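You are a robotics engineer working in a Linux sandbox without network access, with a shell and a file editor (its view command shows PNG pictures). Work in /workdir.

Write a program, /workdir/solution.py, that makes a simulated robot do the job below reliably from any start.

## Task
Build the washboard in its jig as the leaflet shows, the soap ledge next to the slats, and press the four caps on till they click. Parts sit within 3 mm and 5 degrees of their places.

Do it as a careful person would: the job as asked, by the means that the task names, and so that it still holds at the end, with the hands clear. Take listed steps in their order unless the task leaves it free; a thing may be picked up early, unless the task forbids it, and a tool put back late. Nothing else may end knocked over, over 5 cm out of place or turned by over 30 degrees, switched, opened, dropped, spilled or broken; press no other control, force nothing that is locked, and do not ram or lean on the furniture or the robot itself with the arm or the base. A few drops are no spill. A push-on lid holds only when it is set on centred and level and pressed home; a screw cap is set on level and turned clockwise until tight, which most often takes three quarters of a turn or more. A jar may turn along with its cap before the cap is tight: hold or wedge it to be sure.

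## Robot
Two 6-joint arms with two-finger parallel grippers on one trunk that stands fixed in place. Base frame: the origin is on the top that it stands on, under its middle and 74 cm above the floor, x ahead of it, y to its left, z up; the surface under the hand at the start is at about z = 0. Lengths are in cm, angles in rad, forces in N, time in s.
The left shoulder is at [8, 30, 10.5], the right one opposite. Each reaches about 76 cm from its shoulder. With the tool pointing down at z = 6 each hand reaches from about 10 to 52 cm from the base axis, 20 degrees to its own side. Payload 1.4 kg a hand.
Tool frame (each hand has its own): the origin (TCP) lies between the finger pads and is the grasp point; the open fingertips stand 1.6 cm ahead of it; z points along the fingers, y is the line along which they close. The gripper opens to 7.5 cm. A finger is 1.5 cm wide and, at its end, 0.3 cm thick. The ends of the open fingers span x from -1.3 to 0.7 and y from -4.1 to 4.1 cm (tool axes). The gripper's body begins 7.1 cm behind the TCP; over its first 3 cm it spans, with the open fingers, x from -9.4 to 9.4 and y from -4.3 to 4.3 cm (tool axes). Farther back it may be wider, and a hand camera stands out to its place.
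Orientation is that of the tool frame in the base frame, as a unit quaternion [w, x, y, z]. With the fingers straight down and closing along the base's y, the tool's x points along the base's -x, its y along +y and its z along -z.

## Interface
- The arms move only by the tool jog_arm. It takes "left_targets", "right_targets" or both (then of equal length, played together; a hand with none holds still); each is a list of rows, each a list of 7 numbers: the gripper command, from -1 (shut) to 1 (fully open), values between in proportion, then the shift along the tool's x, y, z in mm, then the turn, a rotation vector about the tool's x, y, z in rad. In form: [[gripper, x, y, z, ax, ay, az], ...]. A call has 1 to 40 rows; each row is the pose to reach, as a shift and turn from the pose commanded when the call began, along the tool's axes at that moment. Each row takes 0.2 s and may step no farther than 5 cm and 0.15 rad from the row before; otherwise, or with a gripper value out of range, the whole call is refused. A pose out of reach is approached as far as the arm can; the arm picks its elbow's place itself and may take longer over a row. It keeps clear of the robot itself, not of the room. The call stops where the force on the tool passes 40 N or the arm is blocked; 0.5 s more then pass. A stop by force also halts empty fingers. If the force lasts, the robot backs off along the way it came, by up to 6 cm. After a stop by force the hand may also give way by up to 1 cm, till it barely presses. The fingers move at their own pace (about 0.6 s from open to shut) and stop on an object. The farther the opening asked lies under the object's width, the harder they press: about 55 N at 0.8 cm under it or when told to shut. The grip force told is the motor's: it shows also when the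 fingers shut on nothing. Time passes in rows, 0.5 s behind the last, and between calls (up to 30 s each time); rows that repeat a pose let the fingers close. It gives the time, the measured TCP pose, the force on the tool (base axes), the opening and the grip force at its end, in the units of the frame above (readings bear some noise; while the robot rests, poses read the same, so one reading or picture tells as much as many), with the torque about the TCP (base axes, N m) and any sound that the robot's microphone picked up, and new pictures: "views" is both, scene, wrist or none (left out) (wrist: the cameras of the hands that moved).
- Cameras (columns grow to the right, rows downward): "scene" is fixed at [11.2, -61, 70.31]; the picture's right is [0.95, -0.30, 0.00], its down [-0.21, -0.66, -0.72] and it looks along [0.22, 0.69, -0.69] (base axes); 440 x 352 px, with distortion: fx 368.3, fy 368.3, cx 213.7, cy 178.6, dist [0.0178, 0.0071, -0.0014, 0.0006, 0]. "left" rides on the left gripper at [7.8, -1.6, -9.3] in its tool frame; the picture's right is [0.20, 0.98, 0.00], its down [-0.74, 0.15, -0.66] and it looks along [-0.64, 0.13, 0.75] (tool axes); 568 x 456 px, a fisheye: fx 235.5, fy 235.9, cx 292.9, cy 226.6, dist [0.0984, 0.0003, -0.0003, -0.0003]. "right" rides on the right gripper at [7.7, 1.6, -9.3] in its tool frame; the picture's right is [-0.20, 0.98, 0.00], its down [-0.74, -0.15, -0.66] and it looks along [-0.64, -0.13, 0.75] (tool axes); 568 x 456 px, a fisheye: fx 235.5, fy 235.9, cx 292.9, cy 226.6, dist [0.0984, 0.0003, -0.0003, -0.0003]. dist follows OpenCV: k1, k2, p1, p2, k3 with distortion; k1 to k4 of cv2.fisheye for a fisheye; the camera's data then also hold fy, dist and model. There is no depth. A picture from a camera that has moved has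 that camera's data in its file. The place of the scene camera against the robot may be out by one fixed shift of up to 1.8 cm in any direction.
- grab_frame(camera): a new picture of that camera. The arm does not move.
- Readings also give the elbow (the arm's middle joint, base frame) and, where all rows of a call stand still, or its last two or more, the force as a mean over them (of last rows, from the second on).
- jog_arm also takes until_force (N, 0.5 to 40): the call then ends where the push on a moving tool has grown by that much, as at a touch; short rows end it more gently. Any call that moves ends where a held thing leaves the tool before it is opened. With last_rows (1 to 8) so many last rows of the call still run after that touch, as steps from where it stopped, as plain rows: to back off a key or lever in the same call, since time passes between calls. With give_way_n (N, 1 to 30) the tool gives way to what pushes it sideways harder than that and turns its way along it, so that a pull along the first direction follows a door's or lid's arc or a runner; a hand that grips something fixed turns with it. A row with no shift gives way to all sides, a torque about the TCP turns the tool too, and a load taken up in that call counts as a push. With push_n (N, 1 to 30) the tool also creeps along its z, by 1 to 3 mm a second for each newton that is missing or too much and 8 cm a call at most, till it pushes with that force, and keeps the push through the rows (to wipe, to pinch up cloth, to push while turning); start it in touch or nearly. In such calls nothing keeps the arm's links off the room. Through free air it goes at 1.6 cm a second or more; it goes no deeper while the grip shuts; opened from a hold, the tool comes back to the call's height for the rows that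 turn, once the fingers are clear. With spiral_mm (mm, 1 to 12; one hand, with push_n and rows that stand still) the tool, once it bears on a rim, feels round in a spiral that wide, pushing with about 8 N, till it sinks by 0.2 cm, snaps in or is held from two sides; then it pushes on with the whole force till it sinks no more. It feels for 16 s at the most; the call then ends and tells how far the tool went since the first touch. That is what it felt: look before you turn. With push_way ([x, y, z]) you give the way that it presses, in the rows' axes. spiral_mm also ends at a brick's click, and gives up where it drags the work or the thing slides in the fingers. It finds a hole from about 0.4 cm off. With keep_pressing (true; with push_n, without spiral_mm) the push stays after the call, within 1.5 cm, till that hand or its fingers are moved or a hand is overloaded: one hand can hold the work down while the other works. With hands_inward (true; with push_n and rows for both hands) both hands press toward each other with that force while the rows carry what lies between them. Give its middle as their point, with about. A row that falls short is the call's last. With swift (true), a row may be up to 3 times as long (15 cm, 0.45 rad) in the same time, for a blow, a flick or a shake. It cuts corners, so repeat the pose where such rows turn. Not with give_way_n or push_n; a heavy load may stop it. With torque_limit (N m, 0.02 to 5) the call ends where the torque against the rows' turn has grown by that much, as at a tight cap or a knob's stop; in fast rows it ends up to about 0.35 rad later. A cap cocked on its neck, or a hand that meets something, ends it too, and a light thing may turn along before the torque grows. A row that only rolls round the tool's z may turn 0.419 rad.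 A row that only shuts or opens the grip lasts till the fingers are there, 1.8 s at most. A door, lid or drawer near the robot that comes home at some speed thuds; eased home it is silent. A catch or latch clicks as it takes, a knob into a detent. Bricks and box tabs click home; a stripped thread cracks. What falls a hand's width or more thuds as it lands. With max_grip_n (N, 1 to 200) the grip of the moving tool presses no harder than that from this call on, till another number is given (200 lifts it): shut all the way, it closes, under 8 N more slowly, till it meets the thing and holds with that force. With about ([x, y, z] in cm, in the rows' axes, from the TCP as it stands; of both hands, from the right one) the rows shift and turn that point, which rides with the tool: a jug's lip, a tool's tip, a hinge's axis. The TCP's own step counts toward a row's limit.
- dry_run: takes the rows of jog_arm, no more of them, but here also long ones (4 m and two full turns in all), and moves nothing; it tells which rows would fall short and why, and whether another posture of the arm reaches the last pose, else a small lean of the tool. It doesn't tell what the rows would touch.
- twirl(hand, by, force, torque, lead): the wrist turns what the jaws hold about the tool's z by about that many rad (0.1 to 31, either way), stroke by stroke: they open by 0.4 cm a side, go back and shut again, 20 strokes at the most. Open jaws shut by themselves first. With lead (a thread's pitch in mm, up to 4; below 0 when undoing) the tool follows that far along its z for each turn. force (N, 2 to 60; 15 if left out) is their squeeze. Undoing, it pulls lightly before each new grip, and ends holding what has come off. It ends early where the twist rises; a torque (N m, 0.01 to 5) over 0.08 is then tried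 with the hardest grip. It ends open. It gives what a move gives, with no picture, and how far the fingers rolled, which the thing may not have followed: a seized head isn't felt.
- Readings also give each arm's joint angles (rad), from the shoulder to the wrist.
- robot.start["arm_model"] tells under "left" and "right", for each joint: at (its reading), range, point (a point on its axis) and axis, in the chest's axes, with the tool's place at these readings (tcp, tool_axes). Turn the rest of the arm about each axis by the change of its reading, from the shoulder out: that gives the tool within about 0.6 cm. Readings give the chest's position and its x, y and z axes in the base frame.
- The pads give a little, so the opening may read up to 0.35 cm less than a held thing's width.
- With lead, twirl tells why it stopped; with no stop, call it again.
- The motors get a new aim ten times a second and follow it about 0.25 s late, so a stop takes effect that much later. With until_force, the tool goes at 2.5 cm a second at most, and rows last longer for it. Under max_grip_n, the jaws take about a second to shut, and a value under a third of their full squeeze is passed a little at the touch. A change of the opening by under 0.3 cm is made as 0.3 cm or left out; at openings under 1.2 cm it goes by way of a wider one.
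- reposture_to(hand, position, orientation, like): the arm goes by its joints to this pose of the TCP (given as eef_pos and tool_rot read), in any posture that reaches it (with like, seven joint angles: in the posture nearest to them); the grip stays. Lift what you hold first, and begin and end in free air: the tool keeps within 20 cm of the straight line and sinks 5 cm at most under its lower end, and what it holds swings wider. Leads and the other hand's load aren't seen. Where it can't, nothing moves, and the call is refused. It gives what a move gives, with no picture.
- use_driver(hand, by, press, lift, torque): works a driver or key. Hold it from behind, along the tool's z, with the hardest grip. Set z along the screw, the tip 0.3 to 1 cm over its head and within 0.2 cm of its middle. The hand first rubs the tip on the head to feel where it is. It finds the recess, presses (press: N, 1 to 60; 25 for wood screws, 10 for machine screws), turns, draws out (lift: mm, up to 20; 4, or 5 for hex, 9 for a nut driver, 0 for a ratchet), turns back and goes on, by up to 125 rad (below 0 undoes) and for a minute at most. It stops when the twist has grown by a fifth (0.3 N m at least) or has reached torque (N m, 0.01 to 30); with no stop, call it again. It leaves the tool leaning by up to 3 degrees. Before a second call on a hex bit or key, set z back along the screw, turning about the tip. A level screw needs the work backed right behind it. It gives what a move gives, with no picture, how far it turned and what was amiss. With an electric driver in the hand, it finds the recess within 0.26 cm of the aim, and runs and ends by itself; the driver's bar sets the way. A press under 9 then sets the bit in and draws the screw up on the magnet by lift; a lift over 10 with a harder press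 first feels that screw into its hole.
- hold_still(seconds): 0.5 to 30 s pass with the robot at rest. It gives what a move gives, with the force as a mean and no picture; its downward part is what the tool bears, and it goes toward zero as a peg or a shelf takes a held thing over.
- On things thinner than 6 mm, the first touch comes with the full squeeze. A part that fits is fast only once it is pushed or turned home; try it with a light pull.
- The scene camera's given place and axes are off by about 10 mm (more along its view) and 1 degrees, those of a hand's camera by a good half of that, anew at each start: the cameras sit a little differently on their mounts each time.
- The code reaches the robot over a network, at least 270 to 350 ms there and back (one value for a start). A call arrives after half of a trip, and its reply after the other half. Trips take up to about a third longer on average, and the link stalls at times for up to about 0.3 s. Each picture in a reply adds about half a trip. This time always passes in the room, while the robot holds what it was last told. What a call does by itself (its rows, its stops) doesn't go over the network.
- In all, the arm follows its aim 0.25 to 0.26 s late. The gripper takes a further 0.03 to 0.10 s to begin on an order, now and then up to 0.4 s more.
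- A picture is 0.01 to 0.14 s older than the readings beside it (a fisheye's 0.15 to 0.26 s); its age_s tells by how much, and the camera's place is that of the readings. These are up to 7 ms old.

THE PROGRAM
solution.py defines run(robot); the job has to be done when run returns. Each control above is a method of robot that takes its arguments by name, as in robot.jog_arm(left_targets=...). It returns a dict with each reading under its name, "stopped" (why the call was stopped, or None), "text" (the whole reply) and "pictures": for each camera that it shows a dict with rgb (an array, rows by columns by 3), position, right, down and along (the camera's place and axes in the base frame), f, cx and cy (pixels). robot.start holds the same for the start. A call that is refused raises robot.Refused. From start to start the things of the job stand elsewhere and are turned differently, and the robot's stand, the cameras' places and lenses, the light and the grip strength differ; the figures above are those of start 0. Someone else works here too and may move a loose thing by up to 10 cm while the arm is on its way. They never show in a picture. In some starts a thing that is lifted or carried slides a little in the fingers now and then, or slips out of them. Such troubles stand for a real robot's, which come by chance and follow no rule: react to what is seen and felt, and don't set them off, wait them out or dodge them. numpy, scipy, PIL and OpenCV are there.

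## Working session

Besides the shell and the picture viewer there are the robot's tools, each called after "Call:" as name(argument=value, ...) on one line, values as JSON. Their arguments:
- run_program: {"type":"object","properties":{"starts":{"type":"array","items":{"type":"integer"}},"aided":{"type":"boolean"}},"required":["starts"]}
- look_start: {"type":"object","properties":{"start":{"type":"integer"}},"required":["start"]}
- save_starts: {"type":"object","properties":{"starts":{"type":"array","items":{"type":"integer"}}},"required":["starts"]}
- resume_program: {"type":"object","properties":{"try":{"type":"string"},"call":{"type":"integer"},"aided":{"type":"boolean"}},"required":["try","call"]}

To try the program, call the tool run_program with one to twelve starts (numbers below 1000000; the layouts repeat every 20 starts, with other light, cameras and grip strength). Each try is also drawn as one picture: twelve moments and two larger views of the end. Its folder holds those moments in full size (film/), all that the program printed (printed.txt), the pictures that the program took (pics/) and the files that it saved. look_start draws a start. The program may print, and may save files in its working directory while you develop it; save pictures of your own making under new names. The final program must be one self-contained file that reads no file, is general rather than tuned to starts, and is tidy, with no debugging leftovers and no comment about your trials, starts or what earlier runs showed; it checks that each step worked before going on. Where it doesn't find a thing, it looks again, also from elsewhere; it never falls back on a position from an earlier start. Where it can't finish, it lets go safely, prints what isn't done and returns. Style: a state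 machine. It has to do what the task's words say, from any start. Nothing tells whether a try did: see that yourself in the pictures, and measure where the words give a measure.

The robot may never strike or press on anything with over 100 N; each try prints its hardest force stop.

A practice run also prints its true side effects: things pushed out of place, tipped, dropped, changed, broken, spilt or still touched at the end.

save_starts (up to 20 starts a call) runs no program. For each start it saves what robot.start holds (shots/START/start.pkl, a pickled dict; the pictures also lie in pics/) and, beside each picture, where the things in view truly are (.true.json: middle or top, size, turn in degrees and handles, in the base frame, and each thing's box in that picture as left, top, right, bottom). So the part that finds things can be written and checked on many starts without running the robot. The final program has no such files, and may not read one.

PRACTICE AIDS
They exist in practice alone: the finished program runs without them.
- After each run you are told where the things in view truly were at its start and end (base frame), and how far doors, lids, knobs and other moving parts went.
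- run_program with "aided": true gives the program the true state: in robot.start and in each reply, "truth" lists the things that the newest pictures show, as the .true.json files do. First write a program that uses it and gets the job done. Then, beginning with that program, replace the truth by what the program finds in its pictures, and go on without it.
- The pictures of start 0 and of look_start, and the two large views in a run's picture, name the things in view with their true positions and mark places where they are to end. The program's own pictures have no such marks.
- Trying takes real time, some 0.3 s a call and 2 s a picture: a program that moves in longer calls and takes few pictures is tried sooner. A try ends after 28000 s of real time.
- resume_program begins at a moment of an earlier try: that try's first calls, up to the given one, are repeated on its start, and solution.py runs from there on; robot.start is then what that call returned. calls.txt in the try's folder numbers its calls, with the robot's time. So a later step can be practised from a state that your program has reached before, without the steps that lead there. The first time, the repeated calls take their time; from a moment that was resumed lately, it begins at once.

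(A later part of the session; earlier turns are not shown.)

```bash
cd /workdir && cat src/p5.py
```

```text
# ---------------------------------------------------------------- the estimate of the scene

FIXTURES = ('jig', 'stile board', 'slat board')
INVENTORY = {'jig': 1, 'stile board': 1, 'slat board': 1, 'strip': 2, 'name board': 1, 'stile': 2, 'slat': 5, 'cap': 4}
EYE_ERRORS = np.r_[[0.55] * 3, [0.006] * 3]
DRIFT = np.array([0.04, 0.04, 0.004, 2e-4, 2e-4, 2e-3])
PLAY = np.array([0.06, 0.06, 0.03, 0.004, 0.002, 0.005])
SLIDES = (0, -1, 1, -2, 2)
CHANCE, NEAR_MISS = 0.4, 0.55


class Body:
    """A thing in the scene. Its pose is None till it is found, and is given in the tool's axes while it is held.

    The columns of jump are the twists by which it may have moved since the last picture; jump is None if it is
    taken to lie still. seat is its pose in the jig once it is built in.
    """

    def __init__(self, kind, first_slot):
        self.kind, self.shape, self.slot = kind, SHAPES[kind], first_slot + np.arange(6)
        self.pose = self.holder = self.seat = self.match = self.jump = self.last_seen = None
        self.searches, self.checked = 0, False

    @property
    def place(self):
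        """The pose in the base frame, held or not."""
        return self.holder.tool @ self.pose if self.holder else self.pose


def tally(weight, met):
    """How many edge samples there are, the share of them that is met, and how far that exceeds chance or a near miss."""
    return SimpleNamespace(size=weight.sum(), support=weight @ met / (weight.sum() + 1e-9),
                           evidence=weight @ (met - CHANCE), merit=weight @ (met - NEAR_MISS))


def clearly_better(match, other):
    return match.merit > other.merit + 2 + 0.02 * other.size


class World:
    """All things and both arms' errors, with their joint covariance."""

    def __init__(self, robot):
        own = np.r_[ARM_ERRORS, EYE_ERRORS]
        self.arms = [Arm(robot, name, number * len(own)) for number, name in enumerate(('left', 'right'))]
        kinds = [kind for kind, count in INVENTORY.items() for _ in range(count)]
        self.bodies = [Body(kind, 2 * len(own) + 6 * number) for number, kind in enumerate(kinds)]
        self.jig = self.bodies[0]
        self.cov = np.diag(np.r_[own, own, np.ones(6 * len(kinds))] ** 2)

    def known(self):
        return [body for body in self.bodies if body.pose is not None]

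    def missing(self):
        return [body for body in self.bodies if body.pose is None and body.seat is None]

    def lying(self, without=None):
        """Shape and pose of all known things that no hand holds, and of the leaflet behind the jig."""
        items = [(body.shape, body.pose) for body in self.known() if not body.holder and body is not without]
        return items + [(LEAFLET, frame) for shape, frame in items if shape is self.jig.shape]

    def fade(self, slot, keep, spread):
        self.cov[slot] *= keep
        self.cov[:, slot] *= keep
        self.cov[slot, slot] += np.square(spread)

    def put(self, body, frame, spread, jump=None, holder=None):
        """Sets a body's pose anew. The spreads are given in level axes, or in the tool's if the body is held."""
        for arm in self.arms:
            arm.load = body if arm is holder else None if arm.load is body else arm.load
        axes = np.eye(6) if frame is None else adjoint(inv(frame)) if holder else level_axes(frame)
        body.pose, body.holder, body.jump = frame, holder, None if jump is None else axes * jump
        self.fade(body.slot, 0, 0)
        self.cov[np.ix_(body.slot, body.slot)] = axes * np.square(spread) @ axes.T

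    def anchor(self, body):
        """Takes a built-in body to lie on its seat in the jig, within the play that it has there."""
        body.pose, body.jump, carry = self.jig.pose @ body.seat, None, adjoint(inv(body.seat))
        self.cov[body.slot] = carry @ self.cov[self.jig.slot]
        self.cov[:, body.slot] = self.cov[:, self.jig.slot] @ carry.T
        self.fade(body.slot, 1, PLAY)

    def lose(self, body):
        body.last_seen, body.searches = body.place[:2, 3], 0
        for lost in [body] + [part for part in self.known() if part.seat is not None and body is self.jig]:
            self.put(lost, None, 1)

    def prior(self):
        return np.zeros(len(self.cov)), np.linalg.cholesky(self.cov + 1e-12 * np.eye(len(self.cov)))

    def correct(self, state, cov):
        for arm in self.arms:
            arm.errors, arm.eye = arm.errors + state[arm.error_slot], arm.eye @ step(state[arm.eye_slot])
        for body in self.known():
            body.pose = body.pose @ step(state[body.slot])
        self.cov = cov

    def commit(self, view, belief):
        state, root = belief
        self.correct(state, root @ root.T)
        view.camera = self.layout(view)[0]

    def layout(self, view, state=None):
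        """The camera's pose, and the hand and the known bodies in its axes, with the state added."""
        arm, state = view.arm, np.zeros(len(self.cov)) if state is None else state
        eye = arm.eye @ step(state[arm.eye_slot])
        camera = view.read @ step(view.basis @ (arm.errors + state[arm.error_slot])) @ eye
        items = [(shape, inv(eye) @ frame) for shape, frame in hand_items(view.width)]
        items += [(body.shape, inv(eye if body.holder else camera) @ body.pose @ step(state[body.slot]))
                  for body in self.known()]
        return camera, items

    def fit(self, view, belief, group):
        """Matches the group's edges, or with no group the fingers', from coarse to fine."""
        arm, owners = view.arm, [None] * 3 + self.known()
        wanted = [owners.index(body) for body in group] or [0, 1]
        fitted, reach = belief, WIDE_REACH
        while True:
            camera, items = self.layout(view, fitted[0])
            edges = visible_edges(arm.lens, items, inv(camera), wanted, 3 if reach < 8 else 5)
            if len(edges.item) < 8:
                fitted, met, edges.weight = belief, 0 * edges.weight, 0 * edges.weight
                break
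            rows = np.zeros((len(edges.item), len(self.cov)))
            rows[:, arm.eye_slot] = -twist_rows(edges, slice(None), np.eye(4))
            for number, body in zip(wanted, group):
                chosen = edges.item == number
                rows[np.ix_(chosen, body.slot)] = twist_rows(edges, chosen, items[number][1])
                if not body.holder:
                    carried = rows[np.ix_(chosen, arm.eye_slot)] @ adjoint(inv(arm.eye)) @ view.basis
                    rows[np.ix_(chosen, arm.error_slot)] = carried
            doubt = np.percentile(np.linalg.norm(rows @ belief[1], axis=1), 80)
            reach = reach if reach == FINE_REACH else int(np.clip(4 * doubt, FINE_REACH + 2, reach))
            offsets, quality = edge_candidates(view.image, edges, reach)
            *fitted, met = anneal(rows, edges.weight, offsets + (rows @ fitted[0])[:, None], quality,
                                  *belief, fitted[0], reach)
            if reach == FINE_REACH:
                break
            reach = max(FINE_REACH, reach // 3)
        return SimpleNamespace(belief=fitted, items=items, edges=edges, met=met, match=tally(edges.weight, met),
                               matches=[tally(edges.weight * (edges.item == number), met) for number in wanted])

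    def follow(self, view, belief, group, slot, jump, shifts=(0,)):
        """Fits the group, and again as if the slot had jumped, after each of the shifts along its x axis."""
        best = steady = self.fit(view, belief, group)
        axes = np.eye(len(self.cov))[:, slot]
        for shift in shifts:
            fit = self.fit(view, (belief[0] + shift * axes[:, 0], np.c_[belief[1], axes @ jump]), group)
            if clearly_better(fit.match, steady.match) and fit.match.merit > best.match.merit:
                best = fit
        for body, match in zip(group, best.matches):
            body.match = match
        return best, best is not steady

    def look(self, arm):
        """Takes a picture and brings the estimate up to date with it. Things that it belies are lost."""
        view = arm.picture()
        wobble, keep = arm.error_slot[-6:], arm.memory(view.read)
        arm.errors[-6:] *= keep
        arm.last_look = view.read
        self.fade(wobble, keep, WOBBLE * np.sqrt(1 - keep ** 2))
        for body in self.bodies:
            if body.seat is not None and self.jig.pose is not None:
                self.anchor(body)
            elif not body.holder:
                self.fade(body.slot, 1, DRIFT)
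        belief = self.prior()
        if view.width > FULL_OPENING - 0.2:
            belief = self.fit(view, belief, []).belief
        still = [body for body in self.known() if body.jump is None]
        if still:
            fit, _ = self.follow(view, belief, still, wobble, np.diag(4 * WOBBLE))
            belief = fit.belief if fit.match.support > CHANCE else belief
        for body in self.known():
            if body.jump is not None:
                shifts = SLIDES if body.holder and body.kind != 'cap' else (0,)
                fit, jumped = self.follow(view, belief, [body], body.slot, body.jump, shifts)
                news = jumped or not body.holder or (body.kind != 'cap' and not body.checked)
                belief, body.checked = fit.belief if news and fit.match.support > CHANCE else belief, bool(body.holder)
        self.commit(view, belief)
        for body in self.known():
            if body.seat is None and not body.holder and body.match.support < 0.25:
                if body.match.size > max(12, 0.5 * full_size(view, body)):
                    self.lose(body)
        return view


def full_size(view, body):
    """About how many edge samples the body's outline would give if nothing hid it."""
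    distance = np.linalg.norm((view.camera - body.pose)[:3, 3])
    return 2 * (body.shape.high - body.shape.low)[:2].sum() * view.arm.lens.focal[0] / distance / 3


# ---------------------------------------------------------------- searching a picture

CELL = 0.25
BENCH = np.array([[4., -64.], [62., 56.]])
BENCH_MIDDLE = np.array([33., 0.])
LOOKALIKES = [('wood', 'table'), ('blue',), ('teal', 'mint'), ('plate',), ('yellow',), ('white',)]
PAINT_GROUPS = np.array([[name in names for names in LOOKALIKES] for name in PAINTS])
HOME = {'stile board': ('jig', (0, 26)), 'stile': ('stile board', 0), 'strip': ('stile board', 0),
        'slat board': ('jig', (0, -26)), 'name board': ('slat board', (5, 3)), 'slat': ('slat board', (0, 3)),
        'cap': ('slat board', (0, -8))}
NEAR_SEARCHES = 7
LIKELY_SHIFTS = {'stile': [(-3, 0, 0), (3, 0, 0)], 'slat': [(-2, 0, 0), (2, 0, 0)], 'name board': [(0, 1.4, 0)]}
FIXTURE_SPREAD = np.array([1.5, 1.5, 0.01, 5e-4, 5e-4, 0.06])
PART_SPREAD = np.array([0.9, 0.5, 0.4, 0.05, 0.04, 0.04])
CAP_SPREAD = np.array([0.4, 0.4, 0.12, 0.01, 0.01, 0.15])
SKIN = 0.1


def grain(tones):
    """Strength and direction of the edges in a map, as two channels of the doubled angle."""
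    down, right = np.gradient(cv2.GaussianBlur(tones, (0, 0), 0.6), axis=(0, 1))
    pair = np.dstack([(right ** 2 - down ** 2).sum(2), 2 * (right * down).sum(2)])
    return cv2.GaussianBlur(pair / (np.linalg.norm(pair, axis=2, keepdims=True) + 0.01), (0, 0), 1.0)


def paint_shares(tones):
    return paint_odds(tones) @ PAINT_GROUPS


def from_above(points, items):
    """Height and paint of the highest thing over each (x, y)."""
    middle = points.reshape(-1, 2).mean(0)
    eye = inv(pose(*middle, 2000))
    rays = np.c_[points.reshape(-1, 2) - middle, np.full(points.size // 2, -2000.)] / 2000
    depth, _, paint, _ = cast(rays, [(shape, eye @ frame) for shape, frame in items], eye)
    return (2000 - depth).reshape(points.shape[:-1]), paint.reshape(points.shape[:-1])


@functools.cache
def template(kind):
    """The weights of the paint and edge channels for the top view of a kind of part."""
    half = int(np.hypot(*SHAPES[kind].high[:2]) / CELL) + 5
    y, x = (np.indices((2 * half + 1,) * 2) - half) * CELL
    height, paint = from_above(np.dstack([x, y]), [(SHAPES[kind], pose(z=1))])
    inside = height > 0.1
    ring = (cv2.dilate(np.uint8(inside), np.ones((7, 7))) > 0) & ~inside
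    masks = PAINT_GROUPS[paint] & inside[..., None]
    areas = masks.sum((0, 1))
    paints = (masks / np.maximum(areas, 1) - ring[..., None] / ring.sum()) * np.sqrt(areas) / np.sqrt(areas).sum()
    edges = grain(np.dstack([0.4 * height, TONES[paint]]))
    return np.dstack([paints, 2 * edges / np.linalg.norm(edges, axis=2).sum()]).astype(np.float32)


def new_places(world, view):
    """A picture that is 1 where no edge of a known thing runs, and 0 where one does."""
    camera, items = world.layout(view)
    mask = np.ones(view.image.shape[:2], np.float32)
    for pixel in visible_edges(view.arm.lens, items, inv(camera), range(len(items)), 1.5).pixel.round().astype(int):
        cv2.circle(mask, tuple(pixel.tolist()), 2, 0, -1)
    return mask


def top_view(world, view, fresh, height, corners):
    """Paint and edge channels of what the known things don't explain in the picture, laid onto a level plane."""
    y, x = np.mgrid[corners[0, 1]:corners[1, 1]:CELL, corners[0, 0]:corners[1, 0]:CELL]
    local = apply(inv(view.camera), np.dstack([x, y, np.full(x.shape, height)]))
    pixels, distance = view.arm.lens.project(local), np.linalg.norm(local, axis=2)
    tones = tone(sample(cv2.GaussianBlur(view.image, (0, 0), 0.8), pixels))
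    items = world.layout(view)[1][:3] + [(shape, inv(view.camera) @ frame) for shape, frame in world.lying()]
    _, who, paint, _ = cast((local / distance[..., None]).reshape(-1, 3), items, inv(view.camera))
    screens = [number for number, (shape, _) in enumerate(items) if number < 3 or shape is LEAFLET]
    hidden = cv2.dilate(np.uint8(np.isin(who, screens)).reshape(x.shape), np.ones((3, 3))) > 0
    shown = view.arm.lens.shows(pixels) & ~hidden & (distance < 3 * (view.camera[2, 3] - height))
    channels = [paint_shares(tones) * ~PAINT_GROUPS[paint.reshape(x.shape)],
                grain(tones) * sample(fresh, pixels)[..., None]]
    return (np.dstack(channels) * shown[..., None]).astype(np.float32)


def matches(channels, kind, yaws, count):
    """The best few (x, y, yaw) of the kind's template in the channels, in cm from their corner."""
    weights = template(kind)
    used = np.flatnonzero(np.abs(weights).sum((0, 1)) > 0)
    size, half = len(weights), len(weights) // 2
    full = [cv2.getOptimalDFTSize(max(size, side + half)) for side in channels.shape[:2]]
    spectra = rfft2(channels[..., used], full, axes=(0, 1))
    scores = []
    for yaw in yaws:
        spin = cv2.getRotationMatrix2D((half, half), -yaw / DEG, 1)
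        turned = np.dstack([cv2.warpAffine(weights[..., k], spin, (size, size)) for k in used])
        turned[..., -2:] = turned[..., -2:] @ pose(yaw=2 * yaw)[:2, :2].T
        score = irfft2((spectra * rfft2(turned[::-1, ::-1], full, axes=(0, 1))).sum(2), full)
        scores.append(score[half:half + channels.shape[0], half:half + channels.shape[1]])
    scores, found = np.array(scores), []
    for _ in range(count):
        turn, row, column = np.unravel_index(scores.argmax(), scores.shape)
        if scores[turn, row, column] < 0.15:
            break
        found.append((column * CELL, row * CELL, yaws[turn]))
        alike = np.abs(wrap(2 * (yaws - yaws[turn]))) < 24 * DEG
        scores[alike, max(0, row - 6):row + 7, max(0, column - 6):column + 7] = 0
    return found


def stances(kind):
    """The turns that leave a part's top view much the same."""
    if kind == 'cap':
        lying = pose(yaw=np.arange(12) * 30 * DEG) @ pose(pitch=np.pi / 2)
        return [np.eye(4), DOWN, *lying]
    return [np.eye(4), HALF_TURN] if kind in ('stile', 'name board') else [np.eye(4)]


def resting(world, body, frame):
    """The pose in which the body would rest on the known things, at the frame's place and heading."""
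    def floor_at(points):
        height, paint = from_above(points[:, :2], world.lying(body))
        return np.where(paint == PAINT['brass'], 0, height) + SKIN

    if body.kind in FIXTURES:
        return frame
    if body.kind == 'cap':
        floor = np.median(floor_at(lathe(*frame[:2, 3], [(0.55, 0)], 5)))
        return raised(frame, floor - apply(frame, body.shape.points)[:, 2].min())
    x, y = grid(np.linspace(-1, 1, 57) * (body.shape.high[0] - 0.2), np.linspace(-0.6, 0.6, 3) * body.shape.high[1])
    floor = floor_at(apply(frame, np.c_[x, y, 0 * x])) - body.shape.low[2] * (np.abs(x) < KEEL)
    height, slope = linprog([1, 0], -np.c_[np.ones(len(x)), x], -floor, bounds=(None, None)).x
    return raised(frame, height - frame[2, 3]) @ pose(pitch=-np.arctan(slope))


def paint_agreement(view, fit):
    """How well the picture's colours agree with the fitted part's, in the worst of its middle and its ends."""
    low, high = fit.edges.pixel.min(0), fit.edges.pixel.max(0)
    stride = np.sqrt(np.prod(high - low + 1)) / 60
    pixels = np.c_[tuple(grid(np.arange(low[0], high[0], stride), np.arange(low[1], high[1], stride)))]
    rays, (shape, frame) = view.arm.lens.rays(pixels), fit.items[fit.number]
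    depth, who, paint, _ = cast(rays, fit.items, inv(view.camera))
    zones = np.digitize(apply(inv(frame), rays * depth[:, None])[:, 0], both(max(1, shape.high[0] - 2)))
    cells = ((zones == np.arange(3)[:, None]) & (who == fit.number)).astype(float)
    shares, groups = paint_shares(tone(sample(view.image, pixels[None])))[0], PAINT_GROUPS[paint]
    slack = 0.1 * cells.sum(1, keepdims=True) + 1
    return ((cells @ (shares * groups) + slack) / (cells @ groups + slack)).min()


def likeness(view, fit):
    """How much better the fitted cap, shaded and with its hole, explains its pixels than the ground about it does."""
    lens, frame = view.arm.lens, fit.items[fit.number][1]
    offsets = np.c_[tuple(grid(*[np.linspace(-2, 2, 45)] * 2))]
    pixels = lens.project(frame[:3, 3]) + offsets * lens.focal / np.linalg.norm(frame[:3, 3])
    _, who, paint, normal = cast(lens.rays(pixels), fit.items, inv(view.camera))
    tones, own = tone(sample(view.image, pixels[None]))[0], who == fit.number
    ground, tones = tones[np.hypot(*offsets.T) > 1.45][::3], tones[own]
    normal, white = normal[own], paint[own] == PAINT['white']
    basis = np.c_[normal, np.ones(len(normal)), np.abs(normal @ frame[:3, 2]) > 0.5]
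    dimmer = basis @ np.linalg.lstsq(basis[white], tones[white].mean(1), rcond=None)[0] - tones.mean(1)
    miss = np.where(white, dimmer, np.minimum(dimmer - 0.3, 0))
    as_cap = np.exp(-0.5 * (miss ** 2 + 3 * tones.var(1)) / 0.08 ** 2)
    as_ground = np.exp(-0.5 * ((tones[:, None] - ground) ** 2).sum(2) / 0.1 ** 2).mean(1)
    return np.log((as_cap + 0.02) / (as_ground + 0.02)).sum() / 20


def trials(world, view, body, guesses):
    """Fits of the body from each (x, y, yaw) in each of its stances, as far as the picture bears them out."""
    fixture = body.kind in FIXTURES
    spread = FIXTURE_SPREAD if fixture else CAP_SPREAD if body.kind == 'cap' else PART_SPREAD
    before, cov, fits = (body.pose, body.jump), world.cov.copy(), []
    body.pose = None
    fresh = new_places(world, view)
    for (x, y, yaw), stance in itertools.product(guesses, stances(body.kind)):
        guess = resting(world, body, pose(x, y, yaw=yaw) @ stance)
        world.put(body, guess, spread)
        fit = world.fit(view, world.prior(), [body])
        fit.kind, fit.number = body.kind, 3 + world.known().index(body)
        fit.guess, fit.pose = guess, guess @ step(fit.belief[0][body.slot])
        fit.news = tally(fit.edges.weight * fresh[tuple(fit.edges.pixel.round().astype(int).T[::-1])], fit.met)
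        fit.shown = view.arm.sees(view.camera @ inv(view.arm.eye), apply(fit.pose, body.shape.outline)).mean()
        if fit.news.support > 0.5 and fit.news.size > 0.35 * full_size(view, body):
            fit.paints = 1 if fixture else paint_agreement(view, fit)
            if body.kind == 'cap':
                fit.paints = min(1, 1.5 * fit.paints)
                fit.news.merit = fit.match.merit = fit.match.merit + likeness(view, fit)
            fits += [fit] * int(fit.paints > 0.45)
    (body.pose, body.jump), world.cov = before, cov
    return fits


def adopt(world, view, body, fit):
    body.pose, body.match = fit.guess, fit.match
    world.commit(view, fit.belief)


def convincing(world, body, fit):
    free = body.kind in FIXTURES or clearance(world.lying(body), fit.pose, body.shape.outline, 0) > -0.4
    return free and fit.shown > (0.4 if body is world.jig else 0.72)


def overlap(fit, other):
    """Whether two fitted things lie one over the other."""
    spine = np.linspace(-0.9, 0.9, 21)[:, None] * (SHAPES[fit.kind].high[0], 0, 0)
    local = apply(inv(other.pose) @ fit.pose, spine)
    return (np.abs(local[:, :2]) < SHAPES[other.kind].high[:2]).all(1).any()


def nearby(kind, frame):
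    """The frame's (x, y, yaw), and those of the shifted places at which this kind of part looks much the same."""
    return [(x, y, heading(frame)) for x, y, _ in apply(frame, [(0, 0, 0)] + LIKELY_SHIFTS.get(kind, []))]


def reconsider(world, view, body):
    """Takes the body to be in another stance, or a little way off, if a close view clearly says so."""
    fits = trials(world, view, body, nearby(body.kind, body.pose))
    best = max(fits, key=lambda fit: fit.match.merit, default=None)
    same = [fit.match for fit in fits if fit.pose[:3, 2] @ body.pose[:3, 2] > 0.9]
    if best and all(clearly_better(best.match, match) for match in (same if body.kind == 'cap' else [body.match])):
        adopt(world, view, body, best)


def expected_place(world, body):
    """Where a missing body was last seen, else where it belongs; None while that can't be told."""
    if body.last_seen is not None or body is world.jig:
        return BENCH_MIDDLE if body.last_seen is None else body.last_seen
    kind, offset = HOME[body.kind]
    return next((home.pose[:2, 3] + offset for home in world.known() if home.kind == kind), None)


def sightings(world, view, body):
    """Places (x, y, yaw) where the picture may show the missing body."""
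    middle, fixture = expected_place(world, body), body.kind in FIXTURES
    if middle is None:
        return []
    area = BENCH if body.searches >= NEAR_SEARCHES else np.clip([middle - 24, middle + 24], *BENCH)
    height = 1.7 if body.kind in ('jig', 'cap') else 0.7 if fixture else 2.5
    yaws = np.arange(-45, 46, 3) if fixture else np.zeros(1) if body.kind == 'cap' else np.arange(-90, 90, 4)
    channels = top_view(world, view, new_places(world, view), height, area)
    count = 2 + sum(other.kind == body.kind for other in world.missing())
    return [np.add(found, (*area[0], 0)) for found in matches(channels, body.kind, yaws * DEG, count)]


def search(world, view):
    """Looks for all missing things in the picture. Where two fit the same place, only the better one counts."""
    for kinds in (FIXTURES[:1], FIXTURES[1:], HANDLING):
        sought = {body.kind: body for body in world.missing()[::-1] if body.kind in kinds}
        rivals = [fit for body in sought.values() for fit in trials(world, view, body, sightings(world, view, body))]
        rivals.sort(key=lambda fit: -fit.news.evidence * fit.paints)
        for number, rival in enumerate(rivals):
            body = next((body for body in world.missing() if body.kind == rival.kind), None)
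            if body and not any(overlap(rival, better) for better in rivals[:number]):
                fits = trials(world, view, body, nearby(body.kind, rival.pose))
                best = max(fits, key=lambda fit: fit.news.merit * (1 if fit.kind == 'cap' else fit.paints), default=None)
                if best and convincing(world, body, best):
                    adopt(world, view, body, best)
```

```bash
cd /workdir && cat src/p6.py
```

```text
# ---------------------------------------------------------------- planning

def handling(width, gap, y, tips, spots, best, turns, entry, drop=0.):
    """How a kind of part is handled.

    The fingers span the width and come down about y with the gap to spare. Their tips end at one of the heights,
    preferably the first, and at one of the spots along the part, preferably near best. The part fits its seat in
    so many turns, first meets it from the height entry, and is let go from the height drop.
    """
    return SimpleNamespace(**locals())


HANDLING = {
    'stile': handling(2.4, 1.4, 0., (0.25, 0.9), (-13, -10.6, -6.2, -3.2, -0.2, 2.8, 5.8, 12.8), -5., 1, 0.8),
    'name board': handling(1.1, 1., -2., (1.,), np.arange(-4.5, 4.6, 1.5), -1.5, 1, 0.8),
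    'slat': handling(1.2, 0.9, 0., (1.,), np.arange(-4.5, 4.6, 1.5), -1.5, 2, 0.8),
    'strip': handling(2.4, 1.4, 0., (0.25,), np.arange(-10, 12, 3), -4., 2, 1.7, 0.6),
    'cap': handling(1.8, 1.4, 0., (-0.4,), (0.,), 0., 24, 0.8),
}
PITCHES = np.array([-20, -10, 0, 8, 16, 24, 30]) * DEG
RELEASE_GAP, TIGHT_GAP = 0.7, 0.4
EASY_COST = 2.2
TIPPING_TURN = 60 * DEG
TRAVEL_HEIGHT, WARY_HEIGHT = 5.4, 8.5
HANDOVER = (27, 0)


def vantage(world, arm, points):
    """The reachable pose of the tool that shows the points best."""
    middle = points.mean(0)
    inward = (arm.chain.points[0] - middle) * (1, 1, 0)
    inward /= np.linalg.norm(inward)
    yaw, pitch, lean, back, height = grid(np.arange(-180, 180, 22.5) * DEG, np.array([-25, -10, 5]) * DEG,
                                          np.array([0, 12, 24]) * DEG, np.arange(-4, 25, 4), np.arange(12, 33, 4))
    leaning = step(lean[:, None] * np.r_[0, 0, 0, np.cross(inward, (0, 0, 1))])
    tools = leaning @ pose(yaw=yaw) @ pose(pitch=-pitch) @ DOWN
    cameras = middle + back[:, None] * inward + height[:, None] * (0, 0, 1)
    tools[:, :3, 3] = cameras - tools[:, :3, :3] @ arm.eye[:3, 3]
    hand = apply(tools, hand_points(FULL_OPENING)[::6])
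    fit = (hand[..., 2].min(1) > WARY_HEIGHT + 0.5) & (hand[..., 0].max(1) < 48) & (hand[..., 0].min(1) > 12)
    tools, cameras = tools[fit], cameras[fit]
    sight = cameras[:, None] - points
    distance = np.linalg.norm(sight, axis=2)
    worth = arm.sees(tools, points).mean(1) ** 4 * (sight[..., 2] / distance ** 1.5).mean(1)
    angles, slack = arm.chain.solve(tools)
    worth *= (slack > 0.12) / (1 + 0.05 * np.abs(angles - arm.chain.solve(arm.read)[0]).sum(1))
    for best in np.argsort(-worth)[:np.count_nonzero(worth)]:
        if clearance(world.lying(), tools[best], hand_points(FULL_OPENING), 2.1) > 2:
            return tools[best]
    raise Trouble('no view of the place')


def patch(x, y, half_length, half_width):
    """Points spread over a rectangle on the table."""
    return np.c_[tuple(grid(x + half_length * np.linspace(-1, 1, 7), y + half_width * np.linspace(-1, 1, 7), [1.]))]


def route(world, arm, target):
    """Stops that take the tool to the target over all that is in the way: as low as will do, or as high as can be."""
    start, points, margin, ways = arm.tool, hand_points(arm.opening), 1.5, []
    if arm.load:
        points, margin = np.vstack([points, apply(arm.load.pose, arm.load.shape.outline)]), 0.8
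    far = np.abs(apply(start, points) - apply(target, points))[:, :2].max() > 3
    lowest = 0 if not far else WARY_HEIGHT if world.missing() and not arm.load else TRAVEL_HEIGHT
    for level in np.arange(min(start[2, 3], target[2, 3]), 24, 0.5):
        stops = [raised(end, max(0, level - end[2, 3])) for end in (start, target)]
        if ways and arm.shortfall(stops) > 2:
            break
        rows = arm.line(*stops, pace=0.5)
        room = clearance(world.lying(), rows, points, 2).min()
        stops = [stop for stop, end in zip(stops, (start, target)) if stop[2, 3] > end[2, 3] + 0.05] + [target]
        if room > margin and apply(rows, points)[..., 2].min() > lowest:
            return stops
        ways.append((room, level, stops))
    room, _, stops = max(ways)
    if room < 0.2:
        raise Trouble('there is no free way')
    return stops


def symmetries(kind):
    turns = HANDLING[kind].turns
    return pose(yaw=np.arange(turns) * 2 * np.pi / turns)


@functools.cache
def grips(kind):
    """The poses that the tool may take on a part, in the part's axes, and what each costs."""
    how = HANDLING[kind]
    spot, tip, flip, pitch = grid(how.spots, how.tips, (0, np.pi)[:2 if how.turns == 1 else 1], PITCHES)
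    tips = pose(spot, how.y, tip + 0.6 * np.abs(np.sin(pitch)), yaw=flip)
    cost = 0.12 * np.abs(spot * np.cos(flip) - how.best) + (np.abs(pitch - 4 * DEG) / (25 * DEG)) ** 2
    cost += (tip - how.tips[0]) * np.where(np.abs(spot) > 9, 2, 10)
    return tips @ pose(pitch=-pitch) @ DOWN @ pose(x=-0.1, z=-FINGER_TIP), cost


def room_for(world, tools, body, gap):
    """How far the hand stays from other things at each pose, with the fingers open by the gap about the body."""
    return clearance(world.lying(body), tools, hand_points(HANDLING[body.kind].width + gap), 0.5)


def roomiest_opening(world, tool, body):
    """The opening that leaves the fingers most room between the body and its neighbours."""
    gaps = np.linspace(HANDLING[body.kind].gap, TIGHT_GAP, 6)
    room = [min(gap / 2, 0.3, room_for(world, raised(tool, 0.1), body, gap)) + 0.1 * gap for gap in gaps]
    return HANDLING[body.kind].width + gaps[np.argmax(room)]


def stance_cost(world, arm, tools, body, gap):
    """What it costs to have the tool at each pose, about the body; infinite if out of reach or in collision."""
    shape, tools = tools.shape[:-2], tools.reshape(-1, 4, 4)
    slack = np.minimum(arm.chain.solve(tools)[1], arm.chain.solve(raised(tools, 2.5))[1] + 0.04)
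    cost, fit = np.full(len(tools), np.inf), np.flatnonzero(slack > 0.1)
    tight, wide = (room_for(world, tools[fit], body, size) for size in (TIGHT_GAP, gap))
    crowding = 10 * np.maximum(0.3 - tight, 0) + 3 * np.maximum(np.minimum(tight, 0.3) - wide, 0)
    cost[fit] = np.where(tight > 0, 0.12 / (slack[fit] - 0.05) + crowding, np.inf)
    return cost.reshape(shape)


def cheapest(world, body, starts, goals, options, costs, purpose):
    """The cheapest plan for one hand to grip at one of the starts and let go at one of the goals, or None.

    The plan holds the grip in the body's axes and the pose in which the body is let go.
    """
    picks, places, plans = starts[:, None] @ options, goals[:, None] @ options, []
    for arm in [body.holder] if body.holder else world.arms:
        picking = 0 * costs[None] if body.holder else stance_cost(world, arm, picks, body, HANDLING[body.kind].gap)
        placing = stance_cost(world, arm, places, body, RELEASE_GAP)
        total = costs + picking[:, None] + placing + 0.3 * np.abs(wrap(heading(picks)[:, None] - heading(places)))
        start, goal, option = np.unravel_index(total.argmin(), total.shape)
        shift = places[goal, option] @ inv(picks[start, option])
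        plans.append(SimpleNamespace(arm=arm, body=body, purpose=purpose, cost=total.min(), end=shift @ body.place,
                                     grip=inv(body.place) @ picks[start, option]))
    best = min(plans, key=lambda plan: plan.cost)
    return best if np.isfinite(best.cost) else None


def plan_transfer(world, body, start, goal, purpose):
    turns = symmetries(body.kind)
    return cheapest(world, body, start @ turns, goal @ turns, *grips(body.kind), purpose)


def free_spots(world, body, near, yaw, count):
    """Poses in which the body would lie level and free on a fixture or the table, nearest to the place first."""
    shape, long = body.shape, body.kind != 'cap'
    x, y, turn = grid(np.arange(16, 47, 3.), np.arange(-42, 43, 3.), np.arange(-90, 90, 15) * DEG if long else [0])
    order = np.argsort(np.hypot(x - near[0], y - near[1]) + 20 * np.abs(turn))[:1200]
    spots = pose(x[order], y[order], yaw=yaw + turn[order])
    along, across = grid(np.arange(-shape.high[0] - 1, shape.high[0] + 1.5, 0.6), np.linspace(-1, 1, 7))
    plan = apply(spots, np.c_[along, across * (shape.high[1] + 1.2), 0 * along])[..., :2]
    heights = from_above(plan, world.lying(body))[0]
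    level = heights.max(1)
    flat = (level - heights[:, np.abs(along) < 6].min(1) < 0.05) & (level < PLATE_TOP)
    spots[:, 2, 3] = level + SKIN * (level > 0.3) - shape.low[2]
    return spots[flat][:count]


def plan_relay(world, body, goal, dearest):
    """A plan to set the body down where it can be gripped afresh and taken to the goal for less than dearest."""
    halfway = heading(body.pose) + wrap(heading(goal) - heading(body.pose)) / 2
    best, least = None, np.inf
    for spot in free_spots(world, body, HANDOVER, halfway, 10):
        for way_round in [spot, spot @ HALF_TURN][:2 if HANDLING[body.kind].turns == 1 else 1]:
            onward = plan_transfer(world, body, way_round, goal, 'seat')
            plan = onward and onward.cost < dearest and plan_transfer(world, body, body.pose, way_round, 'relay')
            if plan and plan.cost + onward.cost < least:
                best, least = plan, plan.cost + onward.cost
    return best


def plan_tipping(world, cap):
    """A plan to turn a tumbled cap so far towards upright that it falls on by itself when let go."""
    axis = cap.pose[:3, 2]
    yaws = np.arange(24) * 15 * DEG
    starts = pose(*cap.pose[:3, 3], yaw=yaws if axis[2] < -0.7 else np.arctan2(axis[1:2], axis[:1]))
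    spots = free_spots(world, cap, cap.pose[:2, 3], 0, 6)
    goals = raised(spots[:, None] @ pose(yaw=yaws[::2]) @ pose(pitch=-TIPPING_TURN), 0.55).reshape(-1, 4, 4)
    flip, lean = grid((0, np.pi), np.arange(5, 56, 5) * DEG)
    options = pose(pitch=lean) @ pose(yaw=flip) @ DOWN @ pose(x=-0.1, z=0.3 - FINGER_TIP)
    return cheapest(world, cap, starts, goals, options, 3 * (lean - TIPPING_TURN / 2) ** 2, 'tip')


def place_to_set_down(world, body, origin):
    """A free place for the held body nearby, or else the one from which it was taken."""
    spots = free_spots(world, body, body.place[:2, 3], heading(body.place), 40 * (world.jig.pose is not None))
    goals = (spots[:, None] @ pose(yaw=np.arange(24 if body.kind == 'cap' else 1) * 15 * DEG)).reshape(-1, 4, 4)
    plan = len(goals) and cheapest(world, body, body.place[None], goals, inv(body.pose)[None], np.zeros(1), 'relay')
    return plan.end if plan else origin


def plan_step(world, bodies, goal):
    """The next move towards having one of the bodies at the goal, or None.

    A stile that has to be turned round goes first, while the jig is still free to lay it down on.
    """
    upright = [body for body in bodies if body.pose[2, 2] > 0.8]
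    direct = [plan_transfer(world, body, body.pose, goal, 'seat') for body in upright]
    best = min(filter(None, direct), key=lambda plan: plan.cost, default=None)
    cost = best.cost if best else np.inf
    detours = [(body, np.inf) for body, plan in zip(upright, direct) if not plan and body.kind == 'stile']
    if cost > EASY_COST:
        detours += [(body, cost - 0.7) for body in sorted(upright, key=lambda body: body.pose[0, 3])[:2]]
    plans = (plan_relay(world, body, goal, dearest) for body, dearest in detours)
    tips = (plan_tipping(world, body) for body in bodies if body.kind == 'cap' and body not in upright)
    return next(filter(None, itertools.chain(plans, [best], tips)), None)
```

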